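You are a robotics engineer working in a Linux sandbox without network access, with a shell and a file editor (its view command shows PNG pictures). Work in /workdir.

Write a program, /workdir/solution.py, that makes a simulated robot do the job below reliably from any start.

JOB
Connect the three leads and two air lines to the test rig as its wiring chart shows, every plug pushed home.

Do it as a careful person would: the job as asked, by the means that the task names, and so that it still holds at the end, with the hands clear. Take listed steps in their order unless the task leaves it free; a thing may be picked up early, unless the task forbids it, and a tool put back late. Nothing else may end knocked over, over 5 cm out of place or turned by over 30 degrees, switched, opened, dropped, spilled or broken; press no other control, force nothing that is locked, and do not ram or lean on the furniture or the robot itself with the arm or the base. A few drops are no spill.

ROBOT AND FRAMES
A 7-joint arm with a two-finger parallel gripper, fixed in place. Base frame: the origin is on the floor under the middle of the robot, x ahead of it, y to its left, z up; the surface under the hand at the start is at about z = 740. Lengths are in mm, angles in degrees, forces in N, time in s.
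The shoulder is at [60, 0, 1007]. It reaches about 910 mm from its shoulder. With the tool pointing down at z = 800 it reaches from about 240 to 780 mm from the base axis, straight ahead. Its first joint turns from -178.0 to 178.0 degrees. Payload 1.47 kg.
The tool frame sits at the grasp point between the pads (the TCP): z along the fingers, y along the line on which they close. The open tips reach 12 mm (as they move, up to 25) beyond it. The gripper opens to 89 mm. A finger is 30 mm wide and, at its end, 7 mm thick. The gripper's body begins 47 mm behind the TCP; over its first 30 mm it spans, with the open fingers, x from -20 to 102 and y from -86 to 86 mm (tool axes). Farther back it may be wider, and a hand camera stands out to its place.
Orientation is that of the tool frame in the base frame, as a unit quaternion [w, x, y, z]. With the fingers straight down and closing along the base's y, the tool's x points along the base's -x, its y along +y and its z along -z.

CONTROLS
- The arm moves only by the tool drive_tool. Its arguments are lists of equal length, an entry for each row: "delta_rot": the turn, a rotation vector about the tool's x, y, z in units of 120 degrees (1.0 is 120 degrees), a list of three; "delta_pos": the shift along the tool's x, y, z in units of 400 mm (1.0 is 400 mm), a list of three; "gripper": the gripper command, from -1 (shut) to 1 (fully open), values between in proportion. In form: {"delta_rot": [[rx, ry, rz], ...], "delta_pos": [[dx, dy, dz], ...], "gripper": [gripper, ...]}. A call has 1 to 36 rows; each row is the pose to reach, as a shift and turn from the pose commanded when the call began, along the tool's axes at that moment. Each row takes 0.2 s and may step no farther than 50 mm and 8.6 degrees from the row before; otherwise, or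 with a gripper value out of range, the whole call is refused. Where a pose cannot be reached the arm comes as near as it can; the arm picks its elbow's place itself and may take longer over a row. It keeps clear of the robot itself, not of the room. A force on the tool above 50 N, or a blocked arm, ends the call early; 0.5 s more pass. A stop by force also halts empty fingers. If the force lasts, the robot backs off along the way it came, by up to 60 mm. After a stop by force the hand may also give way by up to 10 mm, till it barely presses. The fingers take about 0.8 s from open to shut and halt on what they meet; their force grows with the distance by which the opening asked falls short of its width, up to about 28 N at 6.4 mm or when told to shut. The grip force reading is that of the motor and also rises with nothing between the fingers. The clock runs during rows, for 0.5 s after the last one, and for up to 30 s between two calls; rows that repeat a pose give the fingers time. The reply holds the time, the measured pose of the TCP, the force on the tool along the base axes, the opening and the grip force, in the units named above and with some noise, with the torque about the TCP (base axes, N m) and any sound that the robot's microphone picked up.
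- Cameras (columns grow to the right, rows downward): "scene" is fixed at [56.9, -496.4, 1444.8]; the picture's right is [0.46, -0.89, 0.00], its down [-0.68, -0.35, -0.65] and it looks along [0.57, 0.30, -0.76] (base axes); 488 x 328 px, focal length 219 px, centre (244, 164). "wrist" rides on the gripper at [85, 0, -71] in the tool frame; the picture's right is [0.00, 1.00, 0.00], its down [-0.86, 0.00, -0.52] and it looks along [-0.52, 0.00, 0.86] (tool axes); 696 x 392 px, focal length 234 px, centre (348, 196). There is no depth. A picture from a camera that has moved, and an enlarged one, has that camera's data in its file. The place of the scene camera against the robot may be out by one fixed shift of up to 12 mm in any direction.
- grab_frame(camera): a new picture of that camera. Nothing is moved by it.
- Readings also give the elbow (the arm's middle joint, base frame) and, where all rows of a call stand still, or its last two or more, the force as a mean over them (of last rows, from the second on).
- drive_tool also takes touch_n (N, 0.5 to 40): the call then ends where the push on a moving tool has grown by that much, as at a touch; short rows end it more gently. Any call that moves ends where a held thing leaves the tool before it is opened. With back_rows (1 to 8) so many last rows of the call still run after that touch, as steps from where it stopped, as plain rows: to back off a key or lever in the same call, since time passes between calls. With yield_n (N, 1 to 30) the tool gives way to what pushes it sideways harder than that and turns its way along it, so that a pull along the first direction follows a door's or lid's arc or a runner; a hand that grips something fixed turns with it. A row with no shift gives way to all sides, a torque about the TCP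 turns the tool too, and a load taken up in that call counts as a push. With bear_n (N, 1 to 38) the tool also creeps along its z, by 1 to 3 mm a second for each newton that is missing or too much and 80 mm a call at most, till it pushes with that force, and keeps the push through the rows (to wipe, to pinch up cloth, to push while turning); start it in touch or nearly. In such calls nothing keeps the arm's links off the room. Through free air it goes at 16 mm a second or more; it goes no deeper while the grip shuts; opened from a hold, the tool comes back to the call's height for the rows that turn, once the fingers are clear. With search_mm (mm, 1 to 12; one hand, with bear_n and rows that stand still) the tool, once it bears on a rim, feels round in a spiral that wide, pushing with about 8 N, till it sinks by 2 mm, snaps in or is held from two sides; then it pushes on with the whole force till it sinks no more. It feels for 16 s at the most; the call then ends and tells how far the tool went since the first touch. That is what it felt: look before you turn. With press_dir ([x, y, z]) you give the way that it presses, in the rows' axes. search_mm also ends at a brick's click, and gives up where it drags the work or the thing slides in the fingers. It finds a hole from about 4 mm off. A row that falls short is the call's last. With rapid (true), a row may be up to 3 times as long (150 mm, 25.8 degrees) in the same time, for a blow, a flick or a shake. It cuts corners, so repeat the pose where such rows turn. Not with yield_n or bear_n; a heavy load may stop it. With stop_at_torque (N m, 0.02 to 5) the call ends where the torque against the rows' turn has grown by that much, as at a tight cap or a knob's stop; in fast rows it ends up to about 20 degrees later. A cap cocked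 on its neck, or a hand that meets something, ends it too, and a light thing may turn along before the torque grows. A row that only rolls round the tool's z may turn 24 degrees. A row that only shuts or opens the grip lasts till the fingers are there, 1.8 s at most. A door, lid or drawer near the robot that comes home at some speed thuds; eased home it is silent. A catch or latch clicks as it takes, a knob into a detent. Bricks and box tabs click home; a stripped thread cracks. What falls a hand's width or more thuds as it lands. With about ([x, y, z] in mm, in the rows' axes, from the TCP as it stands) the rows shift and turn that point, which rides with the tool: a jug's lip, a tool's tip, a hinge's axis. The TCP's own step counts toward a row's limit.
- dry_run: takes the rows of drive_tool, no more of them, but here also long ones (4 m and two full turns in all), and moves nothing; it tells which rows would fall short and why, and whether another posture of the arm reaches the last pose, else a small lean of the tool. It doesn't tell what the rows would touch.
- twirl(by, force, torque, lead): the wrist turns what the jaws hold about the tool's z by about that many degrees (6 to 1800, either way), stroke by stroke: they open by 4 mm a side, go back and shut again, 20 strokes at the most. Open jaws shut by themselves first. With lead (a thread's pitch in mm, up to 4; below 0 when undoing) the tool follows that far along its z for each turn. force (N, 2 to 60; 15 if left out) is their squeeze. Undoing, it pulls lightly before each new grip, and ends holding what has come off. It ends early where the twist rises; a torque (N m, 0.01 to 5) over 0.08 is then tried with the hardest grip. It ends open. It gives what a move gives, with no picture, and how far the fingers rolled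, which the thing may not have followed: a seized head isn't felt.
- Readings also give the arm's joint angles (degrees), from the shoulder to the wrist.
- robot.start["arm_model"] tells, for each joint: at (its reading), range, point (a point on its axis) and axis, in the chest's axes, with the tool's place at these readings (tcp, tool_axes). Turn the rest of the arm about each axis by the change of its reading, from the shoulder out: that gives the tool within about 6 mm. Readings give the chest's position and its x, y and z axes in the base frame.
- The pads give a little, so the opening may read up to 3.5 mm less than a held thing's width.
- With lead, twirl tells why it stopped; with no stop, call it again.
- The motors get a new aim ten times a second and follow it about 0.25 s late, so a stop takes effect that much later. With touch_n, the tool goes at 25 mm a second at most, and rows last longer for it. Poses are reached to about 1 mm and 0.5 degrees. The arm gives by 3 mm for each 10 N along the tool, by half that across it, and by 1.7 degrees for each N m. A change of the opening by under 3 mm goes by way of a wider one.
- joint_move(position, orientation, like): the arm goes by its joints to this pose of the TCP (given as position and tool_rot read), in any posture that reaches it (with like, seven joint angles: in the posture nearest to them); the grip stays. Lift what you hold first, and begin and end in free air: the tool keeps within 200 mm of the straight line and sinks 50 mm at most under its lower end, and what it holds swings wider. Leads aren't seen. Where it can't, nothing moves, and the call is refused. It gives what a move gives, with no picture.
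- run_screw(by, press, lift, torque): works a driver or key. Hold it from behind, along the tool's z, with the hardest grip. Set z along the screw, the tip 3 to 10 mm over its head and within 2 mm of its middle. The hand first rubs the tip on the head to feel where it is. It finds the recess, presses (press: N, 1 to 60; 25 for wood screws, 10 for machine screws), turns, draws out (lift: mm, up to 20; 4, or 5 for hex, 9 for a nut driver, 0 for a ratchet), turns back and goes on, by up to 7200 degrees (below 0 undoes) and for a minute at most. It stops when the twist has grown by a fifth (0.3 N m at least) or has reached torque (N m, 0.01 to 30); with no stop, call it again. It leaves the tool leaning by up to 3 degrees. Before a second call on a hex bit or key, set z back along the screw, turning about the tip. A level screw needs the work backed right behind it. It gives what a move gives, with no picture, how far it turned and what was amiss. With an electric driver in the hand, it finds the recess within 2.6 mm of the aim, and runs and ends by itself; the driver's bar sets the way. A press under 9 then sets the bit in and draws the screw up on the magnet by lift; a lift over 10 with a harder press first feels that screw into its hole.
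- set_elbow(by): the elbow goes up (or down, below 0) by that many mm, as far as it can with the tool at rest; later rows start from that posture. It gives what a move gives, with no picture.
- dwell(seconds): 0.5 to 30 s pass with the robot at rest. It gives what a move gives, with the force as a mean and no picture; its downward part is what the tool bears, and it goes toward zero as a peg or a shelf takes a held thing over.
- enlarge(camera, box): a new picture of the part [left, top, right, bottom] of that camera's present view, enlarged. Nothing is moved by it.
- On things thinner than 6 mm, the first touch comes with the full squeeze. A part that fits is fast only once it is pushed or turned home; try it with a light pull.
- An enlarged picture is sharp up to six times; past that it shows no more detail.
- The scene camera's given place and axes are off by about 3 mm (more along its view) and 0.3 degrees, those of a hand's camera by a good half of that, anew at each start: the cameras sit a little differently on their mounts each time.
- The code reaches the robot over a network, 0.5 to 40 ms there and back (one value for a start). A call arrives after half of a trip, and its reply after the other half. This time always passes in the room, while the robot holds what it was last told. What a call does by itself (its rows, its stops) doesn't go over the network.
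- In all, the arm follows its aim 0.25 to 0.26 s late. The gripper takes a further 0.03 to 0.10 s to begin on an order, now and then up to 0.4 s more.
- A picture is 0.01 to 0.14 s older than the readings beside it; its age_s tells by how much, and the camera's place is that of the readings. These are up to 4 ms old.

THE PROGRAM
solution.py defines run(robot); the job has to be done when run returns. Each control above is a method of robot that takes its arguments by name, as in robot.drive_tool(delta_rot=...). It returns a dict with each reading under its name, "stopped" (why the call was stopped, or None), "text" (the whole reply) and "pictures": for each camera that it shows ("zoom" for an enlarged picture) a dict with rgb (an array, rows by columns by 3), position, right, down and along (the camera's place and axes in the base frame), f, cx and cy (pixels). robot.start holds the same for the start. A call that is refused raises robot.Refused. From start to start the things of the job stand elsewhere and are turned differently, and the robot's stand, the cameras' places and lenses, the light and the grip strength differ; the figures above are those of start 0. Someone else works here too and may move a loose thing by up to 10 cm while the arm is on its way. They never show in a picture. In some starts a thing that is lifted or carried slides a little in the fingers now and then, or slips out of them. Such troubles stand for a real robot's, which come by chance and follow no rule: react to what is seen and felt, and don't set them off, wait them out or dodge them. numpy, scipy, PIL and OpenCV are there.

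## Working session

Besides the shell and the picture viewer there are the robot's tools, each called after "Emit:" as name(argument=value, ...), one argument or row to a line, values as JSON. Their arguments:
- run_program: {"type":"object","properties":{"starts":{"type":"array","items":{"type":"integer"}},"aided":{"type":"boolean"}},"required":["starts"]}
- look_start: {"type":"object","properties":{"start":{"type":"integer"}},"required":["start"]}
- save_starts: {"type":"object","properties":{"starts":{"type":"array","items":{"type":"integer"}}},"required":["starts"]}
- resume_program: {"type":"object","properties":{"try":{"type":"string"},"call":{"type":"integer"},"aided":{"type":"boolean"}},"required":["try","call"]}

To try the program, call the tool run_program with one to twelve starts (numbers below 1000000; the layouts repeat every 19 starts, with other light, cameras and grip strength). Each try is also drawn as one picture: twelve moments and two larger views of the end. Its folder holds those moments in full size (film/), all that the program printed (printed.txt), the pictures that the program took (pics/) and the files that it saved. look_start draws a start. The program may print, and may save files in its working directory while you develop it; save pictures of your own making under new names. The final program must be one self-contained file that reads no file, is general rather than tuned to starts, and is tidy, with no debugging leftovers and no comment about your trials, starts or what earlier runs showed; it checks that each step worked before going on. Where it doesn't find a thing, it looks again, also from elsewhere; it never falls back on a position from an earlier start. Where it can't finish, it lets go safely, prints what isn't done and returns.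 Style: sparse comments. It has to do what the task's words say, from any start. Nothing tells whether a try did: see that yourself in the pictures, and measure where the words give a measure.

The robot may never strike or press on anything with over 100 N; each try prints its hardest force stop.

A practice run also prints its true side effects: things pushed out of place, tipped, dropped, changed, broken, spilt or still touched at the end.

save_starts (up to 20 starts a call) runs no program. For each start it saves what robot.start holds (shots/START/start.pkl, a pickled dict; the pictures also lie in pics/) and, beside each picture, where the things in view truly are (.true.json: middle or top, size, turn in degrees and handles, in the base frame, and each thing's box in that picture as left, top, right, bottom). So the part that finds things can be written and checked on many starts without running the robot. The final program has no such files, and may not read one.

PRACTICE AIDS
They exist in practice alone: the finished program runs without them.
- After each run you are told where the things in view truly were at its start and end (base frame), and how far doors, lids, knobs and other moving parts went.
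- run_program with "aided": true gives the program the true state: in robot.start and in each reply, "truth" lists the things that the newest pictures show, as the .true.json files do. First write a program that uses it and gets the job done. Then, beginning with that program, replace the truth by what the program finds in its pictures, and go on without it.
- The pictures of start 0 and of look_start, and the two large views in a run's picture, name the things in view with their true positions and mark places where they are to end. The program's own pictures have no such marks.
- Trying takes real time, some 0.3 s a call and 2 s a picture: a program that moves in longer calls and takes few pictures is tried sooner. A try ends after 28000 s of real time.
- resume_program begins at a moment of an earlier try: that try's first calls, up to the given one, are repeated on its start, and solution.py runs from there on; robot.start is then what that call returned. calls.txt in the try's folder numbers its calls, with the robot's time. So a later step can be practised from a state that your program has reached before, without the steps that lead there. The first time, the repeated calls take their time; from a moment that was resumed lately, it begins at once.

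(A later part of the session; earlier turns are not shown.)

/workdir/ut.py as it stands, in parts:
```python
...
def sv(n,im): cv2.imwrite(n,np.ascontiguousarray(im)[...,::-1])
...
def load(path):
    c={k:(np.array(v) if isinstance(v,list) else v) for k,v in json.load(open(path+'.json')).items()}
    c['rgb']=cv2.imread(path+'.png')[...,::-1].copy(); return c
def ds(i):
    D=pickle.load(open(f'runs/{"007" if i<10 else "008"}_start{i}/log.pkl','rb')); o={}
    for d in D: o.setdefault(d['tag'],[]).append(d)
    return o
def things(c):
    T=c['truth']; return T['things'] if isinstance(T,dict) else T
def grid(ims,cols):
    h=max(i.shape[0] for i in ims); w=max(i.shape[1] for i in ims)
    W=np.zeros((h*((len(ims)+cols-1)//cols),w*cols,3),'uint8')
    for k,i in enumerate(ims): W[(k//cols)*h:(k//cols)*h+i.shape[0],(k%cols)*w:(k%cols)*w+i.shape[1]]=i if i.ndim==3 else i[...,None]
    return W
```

View /workdir/v/a.png

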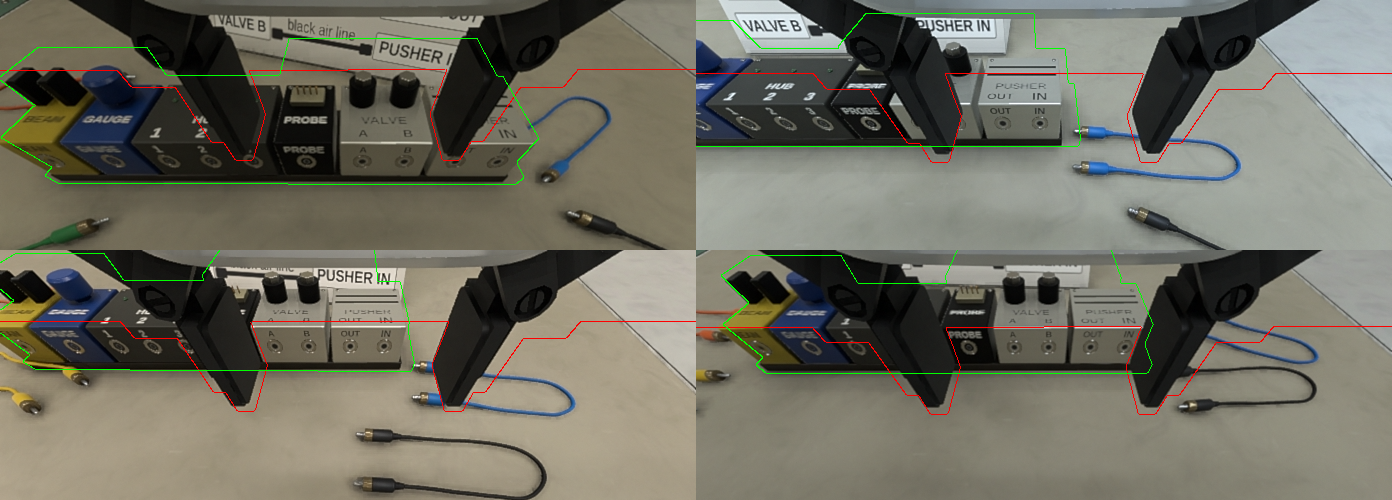

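```bash
cd /workdir; ls; ls src runs | head -60; cat src/a_base.py
```

```text
dev.py
lib0.py
m1.py
mont.py
pics
runs
shots
solution.py
src
start0
t1.py
ut.py
v
runs:
002_start1
003_start0
004_start0
005_start0
006_start0
007_start0
007_start1
007_start2
007_start3
007_start4
007_start5
007_start6
007_start7
007_start8
007_start9
008_start10
008_start11
008_start12
008_start13
008_start14
008_start15
008_start16
008_start17
008_start18

src:
a_base.py
b_rig.py
"""Wires the test rig: reads the chart, finds rig and plugs with the hand camera, and pushes every plug home."""
import itertools

import cv2
import numpy as np
from scipy.optimize import least_squares, linear_sum_assignment
from scipy.spatial.transform import Rotation

TABLE = 740.0
UP = np.array([0.0, 0.0, 1.0])
SHOULDER_X = 60.0

# Rig axes: s along the row of sockets from BEAM, d out of the socket face, h above the bench.
SOCKETS = {"BEAM": 0, "GAUGE": 59, "HUB 1": 112, "HUB 2": 152, "HUB 3": 192, "PROBE": 243,
           "VALVE A": 296, "VALVE B": 336, "PUSHER OUT": 385, "PUSHER IN": 425}
SOCKET_H = 36.0
RIG_BOXES = [((-38, -100, 0), (463, 5, 12)), ((-25, -92, 0), (446, 0, 62)),
             ((-20, -90, 0), (85, -40, 92)), ((220, -112, 0), (410, -40, 90))]

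# Plug, measured back from the front of its collar.
RADIUS, COLLAR, BODY, BOOT = 7.0, 8.0, 30.0, 39.0
PIN = {"orange": 13.5, "yellow": 13.5, "green": 13.5, "blue": 8.5, "black": 8.5}
TINT = {"orange": (0.53, 0.28, 0.19), "yellow": (0.45, 0.40, 0.15), "green": (0.22, 0.46, 0.32),
        "blue": (0.13, 0.30, 0.57)}

TIP = 24.5
MAX_OPENING = 89.0


def unit(v):
    return v / np.linalg.norm(v, axis=-1, keepdims=True)


def wrap(angle):
    return (angle + 180.0) % 360.0 - 180.0


def direction(heading, tilt=0.0):
    h, t = np.radians([heading, tilt])
    return np.array([np.cos(h) * np.cos(t), np.sin(h) * np.cos(t), np.sin(t)])


def tool_axes(yaw, pitch=0.0):
    """Fingers down and the camera behind them, facing along yaw; pitch swings the fingers forward."""
    return Rotation.from_euler("ZY", [yaw, -pitch], degrees=True).as_matrix() @ np.diag([-1.0, 1.0, -1.0])


def measured_pose(reading):
    w, x, y, z = reading["tool_rot"]
    return np.array(reading["position"], float), Rotation.from_quat([x, y, z, w]).as_matrix()


def corners(low, high):
    return np.array(list(itertools.product(*zip(low, high))), float)


def finger_boxes(opening):
    """Boxes round the two fingers and their links, in tool axes."""
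    half = opening / 2
    tip = TIP - 12.5 * (max(opening - 30, 0) / 59) ** 2
    boxes = []
    for side in (-1, 1):
        for reach, out, top, bottom in ((15, 7, 12, 0), (15, 12, 38, 12), (17, 24, 54, 38), (18, 35, 72, 54)):
            inner = half if top < 60 else min(half, 15)
            boxes.append(((-reach, side * inner, tip - top), (reach, side * (half + out), tip - bottom)))
    return boxes


class View:
    """A picture with its camera, and the tool's pose and opening when it was taken."""

    def __init__(self, picture, reading, mount=None):
        self.rgb = np.asarray(picture["rgb"], np.float32)
        self.f = float(picture["f"])
        self.centre = np.array([picture["cx"], picture["cy"]], float)
        self.size = np.array(self.rgb.shape[1::-1])
        self.given = (np.array(picture["position"], float),
                      Rotation.from_matrix(np.array([picture[k] for k in ("right", "down", "along")]).T).as_matrix())
        self.tcp, self.tool = measured_pose(reading)
        self.opening = reading["grip_width"]
        self.set_mount(np.zeros(6) if mount is None else mount)

    def set_mount(self, mount):
        """Corrects the camera by a shift and a turn (degrees) in its own axes."""
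        place, axes = self.given
        self.place = place + axes @ mount[:3]
        self.axes = axes @ Rotation.from_rotvec(mount[3:], degrees=True).as_matrix()

    def project(self, points):
        q = (np.asarray(points, float) - self.place) @ self.axes
        return self.centre + self.f * q[..., :2] / np.maximum(q[..., 2:], 1e-3)

    def on_plane(self, pixels, point, normal=UP):
        q = (np.asarray(pixels, float) - self.centre) / self.f
        rays = np.concatenate([q, np.ones_like(q[..., :1])], -1) @ self.axes.T
        return self.place + rays * (((point - self.place) @ normal) / (rays @ normal))[..., None]

    def covered(self, solids, margin=0):
        """Mask of the pixels behind convex solids, each given by its corners."""
        mask = np.zeros(self.rgb.shape[:2], np.uint8)
        for points in solids:
            depth = (points - self.place) @ self.axes[:, 2] - 10
            near, far = points[depth <= 0], points[depth > 0]
            if len(far):
                cuts = [a + (b - a) * da / (da - db) for a, da in zip(near, depth[depth <= 0])
                        for b, db in zip(far, depth[depth > 0])]
                pixels = self.project(np.vstack([far] + cuts))
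                cv2.fillConvexPoly(mask, cv2.convexHull(pixels.astype(np.int32)), 1)
        return cv2.dilate(mask, np.ones((2 * margin + 1,) * 2, np.uint8)) > 0

    def hand(self, margin=3):
        boxes = finger_boxes(self.opening) + [((-20, -75, -110), (40, 75, -45))]
        return self.covered([self.tcp + corners(*box) @ self.tool.T for box in boxes], margin)


def sample(image, pixels, outside=0.0):
    p = (np.asarray(pixels) - 0.5).astype(np.float32)
    grid = p if p.ndim == 3 else p.reshape(-1, p.shape[-2] if p.ndim > 1 else 1, 2)
    values = cv2.remap(image.astype(np.float32), grid[..., 0], grid[..., 1], cv2.INTER_LINEAR,
                       borderValue=(outside,) * 3)
    return values.reshape(p.shape[:-1] + image.shape[2:])


def plane_grid(origin, across, down, width, height, step):
    a, b = np.meshgrid(np.arange(0, width, step), np.arange(0, height, step))
    return origin + a[..., None] * np.asarray(across, float) + b[..., None] * np.asarray(down, float)


def bench_colour(view):
    grid = plane_grid(np.array([330.0, -400.0, TABLE]), (1, 0, 0), (0, 1, 0), 350, 700, 5)
    pixels = view.project(grid)
    return np.median(sample(view.rgb, pixels)[sample(~view.hand(), pixels) > 0.99], axis=0)


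def likeness(rgb, bench, colour):
    """About 1 where a pixel has the lead's colour and 0 on the bench."""
    n = cv2.GaussianBlur(rgb, (0, 0), 0.6) / bench
    total = n.sum(-1)
    chroma = (n + 0.02) / (total[..., None] + 0.06) - 1 / 3
    if colour == "black":
        return np.clip((0.8 - total / 3) / 0.35, 0, 1) * np.clip((0.15 - np.linalg.norm(chroma, axis=-1)) / 0.05, 0, 1)
    tint = np.array(TINT[colour]) - 1 / 3
    along = chroma @ tint / (tint @ tint)
    aside = np.linalg.norm(chroma - along[..., None] * tint, axis=-1) / np.linalg.norm(tint)
    return np.clip(along - 2.0 * np.maximum(aside - 0.12, 0), 0, 1).astype(np.float32)
```

```bash
cd /workdir; cat src/b_rig.py; cat dev.py ut.py lib0.py mont.py t1.py
```

```text
class Rig:
    def __init__(self, x, y, heading, bench_z=TABLE):
        self.heading = heading
        self.inward = direction(heading)
        self.origin = np.array([x, y, bench_z])
        self.axes = np.array([direction(heading - 90), -self.inward, UP])

    def point(self, *sdh):
        return self.origin + np.asarray(sdh[0] if len(sdh) == 1 else sdh, float) @ self.axes

    def local(self, points):
        return (points - self.origin) @ self.axes.T

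    def socket(self, name):
        return self.point(SOCKETS[name], 0, SOCKET_H)

    def solids(self):
        return [self.point(corners(*box)) for box in RIG_BOXES]


def find_rig(view, bench):
    """Rough pose of the rig from the colours of its modules and the dark edge of its base."""
    free = ~view.hand()
    yellow, blue = (likeness(view.rgb, bench, c) * free for c in ("yellow", "blue"))
    dark = np.clip((0.9 - (view.rgb / bench).mean(-1)) / 0.4, 0, 1) * free * (1 - yellow) * (1 - blue)
    maps = [cv2.GaussianBlur(m.astype(np.float32), (0, 0), 1.0) for m in (yellow, blue, dark)]
    grid = plane_grid(np.array([200.0, -700.0, TABLE + 62]), (1, 0, 0), (0, 1, 0), 700, 1400, 3)
    spots = []
    for m in maps[:2]:
        solid = cv2.erode((sample(m, view.project(grid)) > 0.5).astype(np.uint8), np.ones((7, 7), np.uint8))
        count, labels = cv2.connectedComponents(solid)
        spots.append([grid[labels == k].mean(0) for k in range(1, count)])

    def patch(s, d, h):
        return np.array([(a, b, h) for a in np.linspace(*s, 12) for b in np.linspace(*d, 5)])

    tests = [(0, 1, patch((-20, 20), (-35, -2), 62)), (0, -0.5, patch((32, 40), (-35, -2), 62)),
             (1, 1, patch((35, 83), (-35, -2), 62)), (1, -0.5, patch((12, 20), (-35, -2), 62)),
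             (1, -0.5, patch((97, 105), (-35, -2), 62)), (2, 1, patch((98, 264), (-85, -2), 62)),
             (2, -0.5, patch((276, 284), (-35, -2), 62)), (2, 1, patch((0, 440), (4, 5), 5)),
             (2, -1, patch((0, 440), (9, 14), 0))]

    def score(pose):
        rig = Rig(*pose)
        return sum(w * sample(maps[k], view.project(rig.point(p))).mean() for k, w, p in tests)

    best = (2.2, None)
    for a, b in itertools.product(*spots):
        if 35 < np.linalg.norm(b - a) < 85:
            rough = np.degrees(np.arctan2(b[1] - a[1], b[0] - a[0])) + 90
            poses = [np.array([*(a - back * direction(h))[:2], wrap(h)])
                     for h in rough + np.arange(-45, 46, 3) for back in range(0, 61, 10)]
            pose = max(poses, key=score)
            for size in (8, 4, 4, 2, 2, 1):
                pose = max((pose + np.array(k) * (size, size, size / 5) for k in itertools.product((0, -1, 1), repeat=3)),
                           key=score)
            best = max(best, (score(pose), pose), key=lambda item: item[0])
    return None if best[1] is None else Rig(*best[1])


def find_ring(view, rig, name, reach, hidden):
    """Pixel of a socket's middle: the point round which the face is most nearly a set of circles."""
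    step, half = 0.25, reach + 11.0
    across = rig.axes[0]
    grid = plane_grid(rig.socket(name) - half * across + half * UP, across, -UP, 2 * half + 0.1, 2 * half + 0.1, step)
    pixels = view.project(grid)
    shade = np.log(sample(view.rgb.mean(-1), pixels) + 25).astype(np.float32)
    r = np.hypot(*np.mgrid[-44:45, -44:45]) * step
    score = 0
    for radius in np.arange(2.0, 9.6, 0.5):
        inner, outer = (np.exp(-0.5 * ((r - radius - k) / 0.3) ** 2) for k in (-0.45, 0.45))
        kernel = (outer / outer.sum() - inner / inner.sum()).astype(np.float32)
        score = score + radius * cv2.matchTemplate(shade, kernel, cv2.TM_CCORR) ** 2
    i, j = np.unravel_index(score.argmax(), score.shape)
    if not (0 < i < len(score) - 1 and 0 < j < len(score) - 1) or score[i, j] < 5 * np.median(score):
        return None
    if sample(hidden, pixels[i:i + 89, j:j + 89], 1.0).max() > 0:
        return None
    di, dj = ((a - c) / (2 * (a - 2 * b + c)) for a, b, c in (score[i - 1:i + 2, j], score[i, j - 1:j + 2]))
    return view.project(grid[i + 44, j + 44] + step * (dj * across - di * UP))


def find_rings(view, rig, reach):
    hidden = view.hand(1)
    found = []
    for name in SOCKETS:
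        sight = view.place - rig.socket(name)
        if -unit(sight) @ rig.inward > 0.45 and np.linalg.norm(sight) < 260:
            pixel = find_ring(view, rig, name, reach, hidden)
            if pixel is not None:
                found.append((view, name, pixel))
    return found


def fit_rig(rings, rig, mount):
    """Pose of the rig and error of the camera's mount that best explain the sockets seen."""
    views = list({id(view): view for view, _, _ in rings}.values())

    def misses(x):
        for view in views:
            view.set_mount(x[4:])
        trial = Rig(*x[:4])
        return np.array([(view.project(trial.socket(name)) - pixel) * np.linalg.norm(view.place - trial.socket(name))
                         / view.f for view, name, pixel in rings])

    def residuals(x):
        soft = misses(x).ravel() / 0.15
        soft = np.sign(soft) * np.sqrt(np.log1p(soft ** 2))
        return np.concatenate([soft, [(x[3] - TABLE) / 1.0], x[4:7] / 2.0, x[7:] / 0.2])

    start = np.concatenate([rig.origin[:2], [rig.heading, rig.origin[2]], mount])
    rough = least_squares(lambda p: misses(np.concatenate([p, start[3:]])).ravel(), start[:3], loss="soft_l1").x
    x = least_squares(residuals, np.concatenate([rough, start[3:]])).x
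    return Rig(*x[:4]), x[4:], np.linalg.norm(misses(x), axis=1)
import glob
for f in sorted(glob.glob('/workdir/src/[a-y]_*.py')): exec(compile(open(f).read(),f,'exec'))
from ut import ds, things, grid, sv
import pickle, time
np.set_printoptions(precision=2,suppress=True,linewidth=200)
def V(d,mount=None): return View(d,dict(position=d['p'],tool_rot=d['q'],grip_width=d['w']),mount)
import numpy as np, cv2, pickle, json
from lib0 import *
def rect(c,o,u,v,nu,nv,res):
    a,b=np.meshgrid(np.arange(nu)*res,np.arange(nv)*res)
    P=np.array(o,float)+a[...,None]*np.array(u,float)+b[...,None]*np.array(v,float)
    uv=project(c,P).astype('float32')-0.5
    return cv2.remap(c['rgb'],uv[...,0],uv[...,1],cv2.INTER_LINEAR)
def sv(n,im): cv2.imwrite(n,np.ascontiguousarray(im)[...,::-1])
def ray(c,u,v):
    d=c['along']+c['right']*(u-c['cx'])/c['f']+c['down']*(v-c['cy'])/c['f']; return d/np.linalg.norm(d)
def tri(obs):
    A=np.zeros((3,3));b=np.zeros(3)
    for c,u,v in obs:
        d=ray(c,u,v);M=np.eye(3)-np.outer(d,d);A+=M;b+=M@c['position']
    return np.linalg.solve(A,b)
def load(path):
    c={k:(np.array(v) if isinstance(v,list) else v) for k,v in json.load(open(path+'.json')).items()}
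    c['rgb']=cv2.imread(path+'.png')[...,::-1].copy(); return c
def ds(i):
    D=pickle.load(open(f'runs/{"007" if i<10 else "008"}_start{i}/log.pkl','rb')); o={}
    for d in D: o.setdefault(d['tag'],[]).append(d)
    return o
def things(c):
    T=c['truth']; return T['things'] if isinstance(T,dict) else T
def grid(ims,cols):
    h=max(i.shape[0] for i in ims); w=max(i.shape[1] for i in ims)
    W=np.zeros((h*((len(ims)+cols-1)//cols),w*cols,3),'uint8')
    for k,i in enumerate(ims): W[(k//cols)*h:(k//cols)*h+i.shape[0],(k%cols)*w:(k%cols)*w+i.shape[1]]=i if i.ndim==3 else i[...,None]
    return W
import numpy as np, pickle
from scipy.spatial.transform import Rotation as Rot

def qmat(q): return Rot.from_quat([q[1],q[2],q[3],q[0]]).as_matrix()
def matq(R):
    x,y,z,w=Rot.from_matrix(R).as_quat(); return [float(w),float(x),float(y),float(z)]
def down(yaw=0,pitch=0,roll=0):
    return Rot.from_euler('z',yaw,degrees=True).as_matrix()@Rot.from_euler('x',roll,degrees=True).as_matrix()@Rot.from_euler('y',-pitch,degrees=True).as_matrix()@np.diag([-1.,1,-1])
def project(c,P):
    d=np.asarray(P,float)-c['position']; z=d@c['along']
    return np.stack([c['cx']+c['f']*(d@c['right'])/z,c['cy']+c['f']*(d@c['down'])/z],-1)
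LOG=[]
class Arm:
    def __init__(s,robot):
        s.r=robot; s.last=robot.start; s.p=np.array(robot.start['position'],float); s.R=qmat(robot.start['tool_rot']); s.g=1.0
    def say(s,tag=''):
        o=s.last
        extra=[l for l in o['text'].split('\n') if l.split(':')[0] not in ('t','position','tool_rot','ft_force','ft_torque','grip_width','finger_force','joint angles','elbow','chest position','chest axes',"joints allow a turn about the tool's z of")]
        print(tag,'t',o['t'],'p',o['position'],'F',o['ft_force'],'T',o['ft_torque'],'w',o['grip_width'],o['finger_force'],'q',o['joint angles'],'ez',o['elbow'][2],extra or '',o['stopped'] or '')
    def go(s,p=None,R=None,g=None,step=40,rstep=8,hold=0,say=True,**kw):
        p=s.p if p is None else np.array(p,float); R=s.R if R is None else R; g=s.g if g is None else g
        while True:
            dp=s.R.T@(p-s.p); dr=Rot.from_matrix(s.R.T@R).as_rotvec(degrees=True)
            n=max(1,int(np.ceil(max(np.linalg.norm(dp)/step,np.linalg.norm(dr)/rstep))))
            m=min(n,36-hold)
            f=[(i+1)/n for i in range(m)]; f+= [f[-1]]*hold
            o=s.r.drive_tool(delta_pos=[list(dp*k/400) for k in f],delta_rot=[list(dr*k/120) for k in f],gripper=[g]*len(f),**kw)
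            s.last=o; s.g=g
            if say: s.say()
            s.p=s.p+s.R@dp*f[-1]; s.R=s.R@Rot.from_rotvec(dr*f[-1],degrees=True).as_matrix()
            if o['stopped'] or 'short' in o['text']:
                s.p=np.array(o['position'],float); s.R=qmat(o['tool_rot']); return o
            if m==n: return o
    def pic(s,tag=''):
        c=s.r.grab_frame(camera='wrist')['pictures']['wrist']; s.cam=c
        LOG.append(dict(c,tag=tag,p=s.last['position'],q=s.last['tool_rot'])); return c
    def zoom(s,P,k=5.9,tag=''):
        u,v=project(s.cam,P); w,h=696/k/2,392/k/2
        u=np.clip(u,w,696-w); v=np.clip(v,h,392-h)
        c=s.r.enlarge(camera='wrist',box=[int(u-w),int(v-h),int(u+w),int(v+h)])['pictures']['zoom']
        LOG.append(dict(c,tag=tag,p=s.last['position'],q=s.last['tool_rot'])); return c
    def save(s): pickle.dump(LOG,open('log.pkl','wb'))
import sys
from PIL import Image
out=sys.argv[1]; cols=int(sys.argv[2]); fs=sys.argv[3:]
ims=[Image.open(f).convert('RGB') for f in fs]
ims=[i.rotate(180) if i.size==(696,392) else i for i in ims]
w=max(i.size[0] for i in ims); h=max(i.size[1] for i in ims)
W=Image.new('RGB',(w*cols,h*((len(ims)+cols-1)//cols)))
for k,i in enumerate(ims): W.paste(i,((k%cols)*w,(k//cols)*h))
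W.save(out)
from dev import *
ims=[]
for i in range(19):
    D=ds(i); v=V(D['over'][0]); b=bench_colour(v); t=time.time(); rig=find_rig(v,b); t=time.time()-t
    if rig is None: print(i,None); continue
    rings=sum([find_rings(V(d),rig,10) for d in D['face']],[])
    if i in (0,1,9,13):
        w=V(D['face'][0]); im=w.rgb.copy(); m=w.hand(1); e=cv2.Canny(m.astype('uint8')*255,1,2)>0; im[e]=(255,0,0)
        m=w.covered(rig.solids()); e=cv2.Canny(m.astype('uint8')*255,1,2)>0; im[e]=(0,255,0)
        ims.append(im[::-1,::-1][:250].astype('uint8'))
    if len(rings)<2: print(i,rig.origin,rig.heading,'few'); continue
    r2,m,e=fit_rig(rings,rig,np.zeros(6))
    print(i,'%.1fs'%t,rig.origin[:2]-r2.origin[:2],'%.1f'%rig.heading,'|',r2.origin,'%.2f'%r2.heading,m,len(e),np.median(e).round(2),e.max().round(2))
sv('v/a.png',grid(ims,2))
```

View /workdir/start0/pics/000_scene.png

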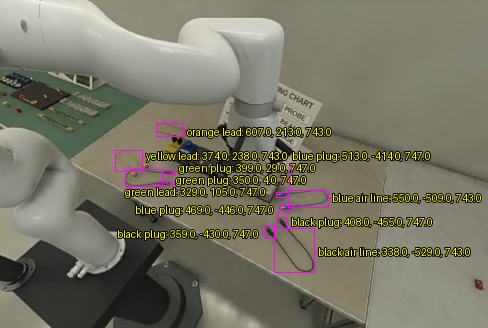

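```bash
cd /workdir; cat > t2.py <<'E'
from dev import *
ims=[]
for i in (0,3,7,12):
    D=ds(i)
    for tag in ('left','right'):
        ims.append(D[tag][0]['rgb'][::-1,::-1])
sv('v/a.png',grid(ims,2))
print(things(ds(0)['over'][0]))
print(pickle.load(open('shots/0/start.pkl','rb')).keys())
E
python t2.py
```

```text
[{'name': 'green lead', 'centre': [329.0, 105.0, 747.0], 'corners': [[339.0, 25.0, 747.0], [388.0, 51.0, 747.0], [330.0, 163.0, 754.0], [284.0, 143.0, 745.0]], 'top_z': 754.0}, {'name': 'green plug', 'centre': [350.0, 4.0, 747.0], 'size': [14.0, 14.0, 52.0], 'yaw': -153.0, 'tilt': 90, 'foot_top_z': [740.0, 754.0]}, {'name': 'green plug', 'centre': [399.0, 29.0, 747.0], 'size': [14.0, 14.0, 52.0], 'yaw': -153.0, 'tilt': 90, 'foot_top_z': [740.0, 754.0]}, {'name': 'yellow lead', 'centre': [374.0, 238.0, 743.0], 'corners': [[386.0, 158.0, 747.0], [409.0, 285.0, 742.0], [366.0, 295.0, 742.0], [332.0, 169.0, 747.0]], 'top_z': 747.0}, {'name': 'yellow plug', 'centre': [327.0, 145.0, 747.0], 'size': [14.0, 14.0, 52.0], 'yaw': 169.0, 'tilt': 90, 'foot_top_z': [740.0, 754.0]}, {'name': 'yellow plug', 'centre': [381.0, 135.0, 747.0], 'size': [14.0, 14.0, 52.0], 'yaw': 169.0, 'tilt': 90, 'foot_top_z': [740.0, 754.0]}, {'name': 'orange lead', 'centre': [607.0, 213.0, 743.0], 'corners': [[582.0, 136.0, 747.0], [637.0, 138.0, 747.0], [631.0, 267.0, 742.0], [586.0, 266.0, 742.0]], 'top_z': 747.0}, {'name': 'orange plug', 'centre': [583.0, 112.0, 747.0], 'size': [14.0, 14.0, 52.0], 'yaw': -178.0, 'tilt': 90, 'foot_top_z': [740.0, 754.0]}, {'name': 'orange plug', 'centre': [638.0, 114.0, 747.0], 'size': [14.0, 14.0, 52.0], 'yaw': -178.0, 'tilt': 90, 'foot_top_z': [740.0, 754.0]}, {'name': 'black air line', 'centre': [338.0, -529.0, 743.0], 'corners': [[327.0, -588.0, 742.0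], [398.0, -475.0, 747.0], [349.0, -449.0, 747.0], [296.0, -569.0, 742.0]], 'top_z': 747.0}, {'name': 'black plug', 'centre': [359.0, -430.0, 747.0], 'size': [14.0, 14.0, 48.0], 'yaw': -28.0, 'tilt': 90, 'foot_top_z': [740.0, 754.0]}, {'name': 'black plug', 'centre': [408.0, -455.0, 747.0], 'size': [14.0, 14.0, 48.0], 'yaw': -27.0, 'tilt': 90, 'foot_top_z': [740.0, 754.0]}, {'name': 'blue air line', 'centre': [550.0, -509.0, 743.0], 'corners': [[575.0, -567.0, 742.0], [600.0, -546.0, 742.0], [526.0, -431.0, 747.0], [482.0, -464.0, 747.0]], 'top_z': 747.0}, {'name': 'blue plug', 'centre': [469.0, -446.0, 747.0], 'size': [14.0, 14.0, 48.0], 'yaw': 37.0, 'tilt': 90, 'foot_top_z': [740.0, 754.0]}, {'name': 'blue plug', 'centre': [513.0, -414.0, 747.0], 'size': [14.0, 14.0, 48.0], 'yaw': 37.0, 'tilt': 90, 'foot_top_z': [740.0, 754.0]}, {'name': 'wiring chart', 'centre': [762.0, -219.0, 873.0], 'size': [420.0, 193.0, 265.0], 'yaw': -108.0, 'tilt': 0, 'foot_top_z': [740.0, 1005.0]}]
dict_keys(['stopped', 'text', 't', 'position', 'tool_rot', 'ft_force', 'ft_torque', 'grip_width', 'finger_force', 'joint angles', 'elbow', 'chest position', 'chest axes', 'pictures', 'arm_model'])
```

View /workdir/v/a.png

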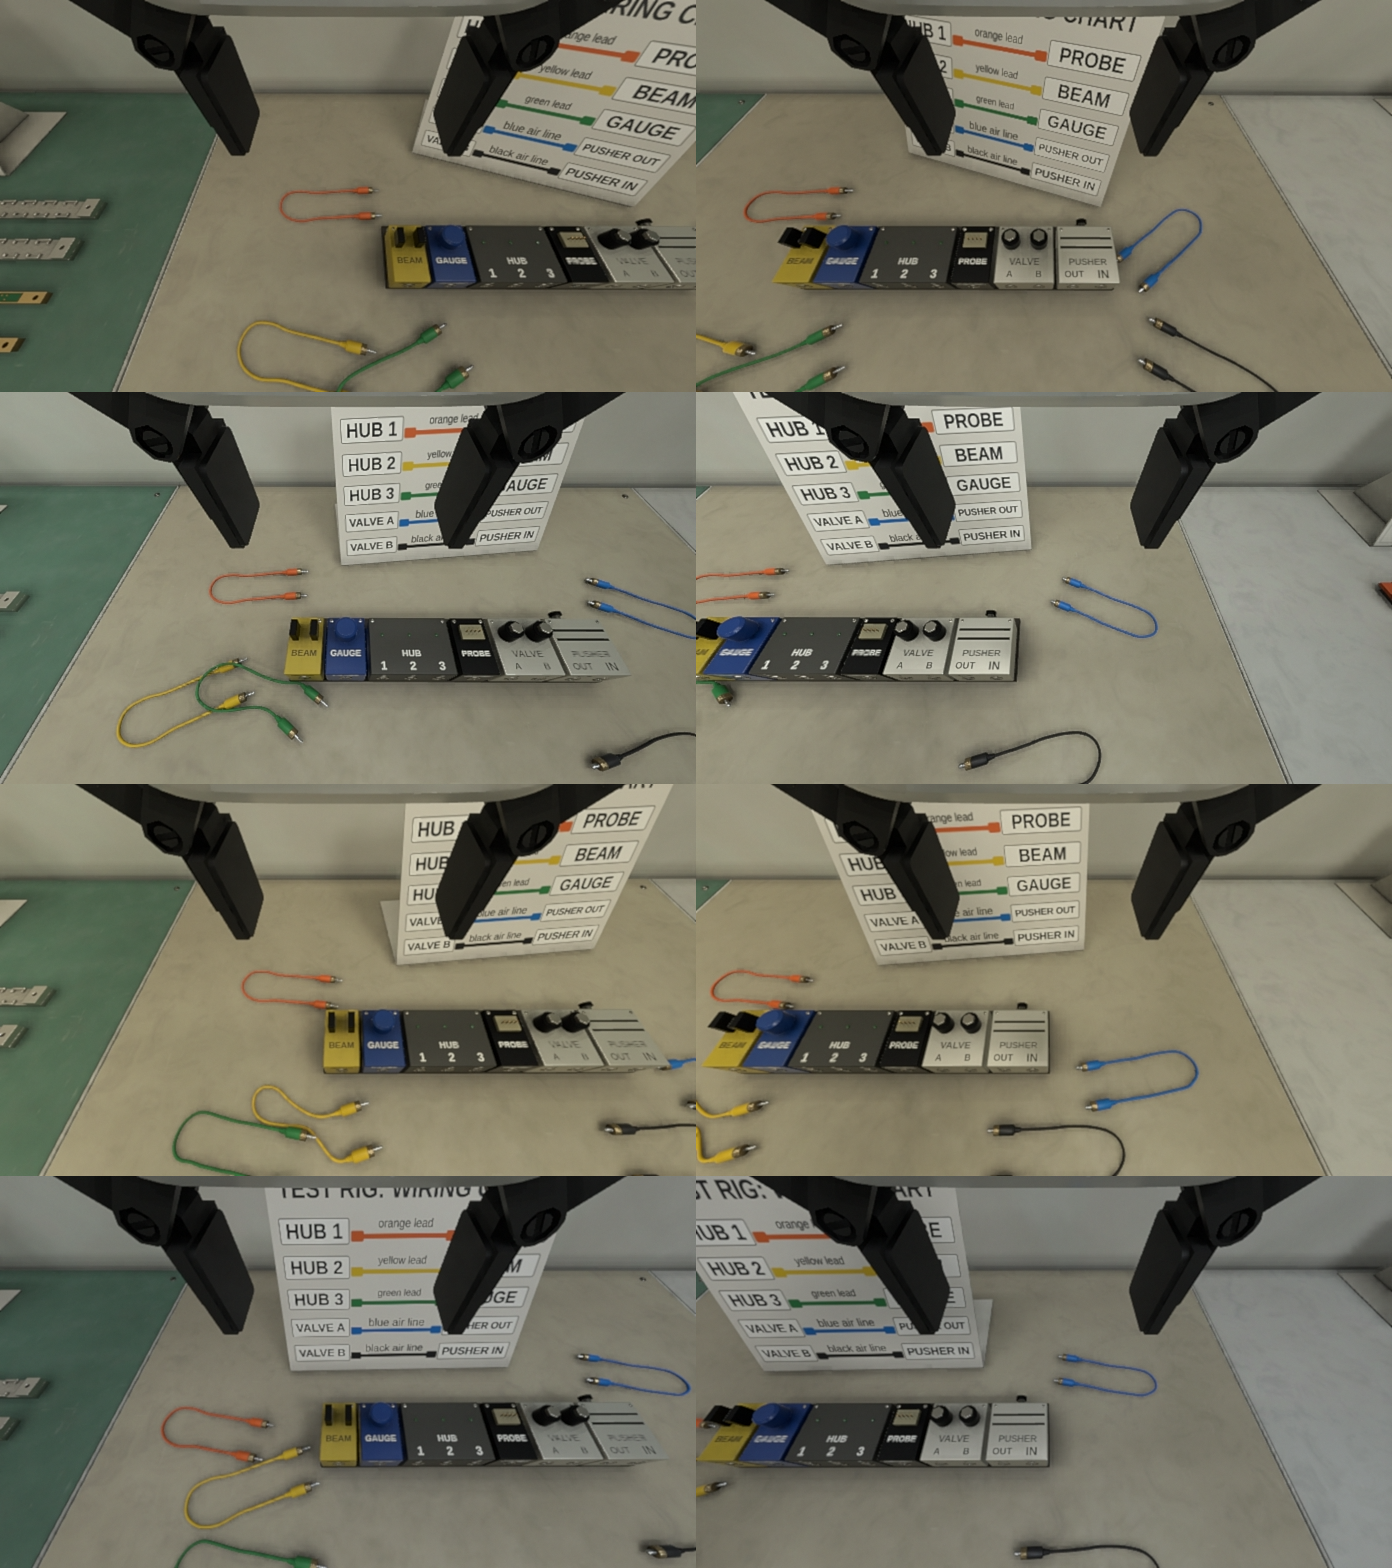

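```bash
cd /workdir; python - <<'E'
import pickle
for r in ('004_start0','005_start0','006_start0'):
    try:
        D=pickle.load(open(f'runs/{r}/log.pkl','rb'))
        print(r,[(k,d['tag'],int(d['f']),d['p']) for k,d in enumerate(D)])
    except Exception as e: print(r,e)
E
ls runs/004_start0/pics | head -50; cat solution.py | tail -30
```

```text
004_start0 [(0, 'f', 233, [419.1, -299.7, 829.1]), (1, 'f', 699, [419.1, -299.7, 829.1]), (2, 't', 233, [559.3, -299.7, 901.0]), (3, 'f', 233, [420.2, -199.9, 830.5]), (4, 'f', 699, [420.2, -199.9, 830.5]), (5, 't', 233, [559.1, -199.9, 899.5]), (6, 'f', 233, [418.8, -99.1, 830.3]), (7, 'f', 699, [418.8, -99.1, 830.3]), (8, 't', 233, [559.7, -100.3, 898.6]), (9, 'f', 233, [419.8, 1.3, 829.7]), (10, 'f', 699, [419.8, 1.3, 829.7]), (11, 't', 233, [560.1, -0.4, 900.8]), (12, 'f', 233, [399.6, -99.7, 830.1]), (13, 'f', 1378, [399.6, -99.7, 830.1]), (14, 'f', 1378, [399.6, -99.7, 830.1]), (15, 'g', 233, [400.3, 0.1, 790.5]), (16, 'g', 701, [400.3, 0.1, 790.5]), (17, 'g', 699, [400.3, 0.1, 790.5]), (18, 'b', 233, [399.7, -440.0, 789.0]), (19, 'b', 699, [399.7, -440.0, 789.0]), (20, 'b', 699, [399.7, -440.0, 789.0]), (21, 'b', 1378, [399.7, -440.0, 789.0]), (22, 'grip', 233, [400.3, -440.6, 849.2]), (23, 'grip', 233, [400.3, -440.6, 849.2]), (24, 'grip', 233, [400.3, -440.6, 849.2]), (25, 'grip', 233, [400.3, -440.6, 849.2]), (26, 'grip', 233, [400.3, -440.6, 849.2]), (27, 'grip', 233, [400.3, -440.6, 849.2])]
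005_start0 [(0, 'pre', 233, [404.5, -461.2, 766.8]), (1, '', 699, [404.5, -461.2, 766.8]), (2, 'held', 233, [404.5, -461.2, 766.7]), (3, '', 701, [404.5, -461.2, 766.7]), (4, 'held', 233, [404.6, -460.8, 830.4]), (5, '', 699, [404.6, -460.8, 830.4]), (6, 'preins', 233, [417.8, -363.2, 795.8]), (7, '', 699, [417.8, -363.2, 795.8]), (8, 'in', 233, [435.5, -364.0, 796.0]), (9, '', 701, [435.5, -364.0, 796.0]), (10, 'after', 233, [433.6, -363.1, 876.9]), (11, '', 701, [433.6, -363.1, 876.9])]
006_start0 [(0, '', 233, [438.3, 2.5, 795.7]), (1, '', 701, [438.3, 2.5, 795.7]), (2, 'after', 233, [442.9, 1.3, 895.5]), (3, '', 699, [442.9, 1.3, 895.5])]
000_scene.json
000_scene.png
000_wrist.json
000_wrist.png
003_wrist.json
003_wrist.png
004_zoom.json
004_zoom.png
008_wrist.json
008_wrist.png
011_wrist.json
011_wrist.png
012_zoom.json
012_zoom.png
016_wrist.json
016_wrist.png
019_wrist.json
019_wrist.png
020_zoom.json
020_zoom.png
024_wrist.json
024_wrist.png
027_wrist.json
027_wrist.png
028_zoom.json
028_zoom.png
032_wrist.json
032_wrist.png
035_wrist.json
035_wrist.png
036_zoom.json
036_zoom.png
037_zoom.json
037_zoom.png
041_wrist.json
041_wrist.png
042_zoom.json
042_zoom.png
043_zoom.json
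043_zoom.png
048_wrist.json
048_wrist.png
049_zoom.json
049_zoom.png
050_zoom.json
050_zoom.png
051_zoom.json
051_zoom.png
054_wrist.json
054_wrist.png
            o=s.r.drive_tool(delta_pos=[list(dp*k/400) for k in f],delta_rot=[list(dr*k/120) for k in f],gripper=[g]*len(f),**kw)
            s.last=o; s.g=g
            pass
            s.p=s.p+s.R@dp*f[-1]; s.R=s.R@Rot.from_rotvec(dr*f[-1],degrees=True).as_matrix()
            if o['stopped'] or 'short' in o['text']:
                s.p=np.array(o['position'],float); s.R=qmat(o['tool_rot']); return o
            if m==n: return o
    def pic(s,tag=''):
        c=s.r.grab_frame(camera='wrist')['pictures']['wrist']; s.cam=c
        LOG.append(dict(c,tag=tag,p=s.last['position'],q=s.last['tool_rot'])); return c
    def zoom(s,P,k=5.9,tag=''):
        u,v=project(s.cam,P); w,h=696/k/2,392/k/2
        u=np.clip(u,w,696-w); v=np.clip(v,h,392-h)
        c=s.r.enlarge(camera='wrist',box=[int(u-w),int(v-h),int(u+w),int(v+h)])['pictures']['zoom']
        LOG.append(dict(c,tag=tag,p=s.last['position'],q=s.last['tool_rot'])); return c
    def save(s): pickle.dump(LOG,open('log.pkl','wb'))
def run(robot):
    a=Arm(robot); D=[]
    def pic(tag):
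        o=robot.grab_frame(camera='wrist'); a.cam=o['pictures']['wrist']; D.append(dict(a.cam,tag=tag,truth=o['truth'],p=a.last['position'],q=a.last['tool_rot'],w=a.last['grip_width']))
    a.go([430,-60,1060],down(0),hold=1); pic('over')
    a.go([420,-60,1170],down(0,25),hold=1); pic('chart')
    o=robot.enlarge(camera='wrist',box=[174,70,522,266]); D.append(dict(o['pictures']['zoom'],tag='chartzoom'))
    a.go([480,150,1060],down(0),hold=1); pic('left')
    a.go([480,-280,1060],down(0),hold=1); pic('right')
    for y in (-220,0):
        a.go([400,y,880],down(0),hold=1); pic('face')
    for g in (-1,-0.68,-0.3):
        a.go([400,0,1000],g=g,hold=2,say=False); pic('grip')
    pickle.dump(D,open('log.pkl','wb'))
```

```bash
cd /workdir; python - <<'E'
import pickle
from ut import *
D=pickle.load(open('runs/004_start0/log.pkl','rb')); E=pickle.load(open('runs/005_start0/log.pkl','rb')); F=pickle.load(open('runs/006_start0/log.pkl','rb'))
sv('v/a.png',grid([d['rgb'][::-1,::-1] for d in (D[16],D[19],E[0],E[1],E[6],E[7],F[1],F[3])],2))
E
```

```text
(no output)
```

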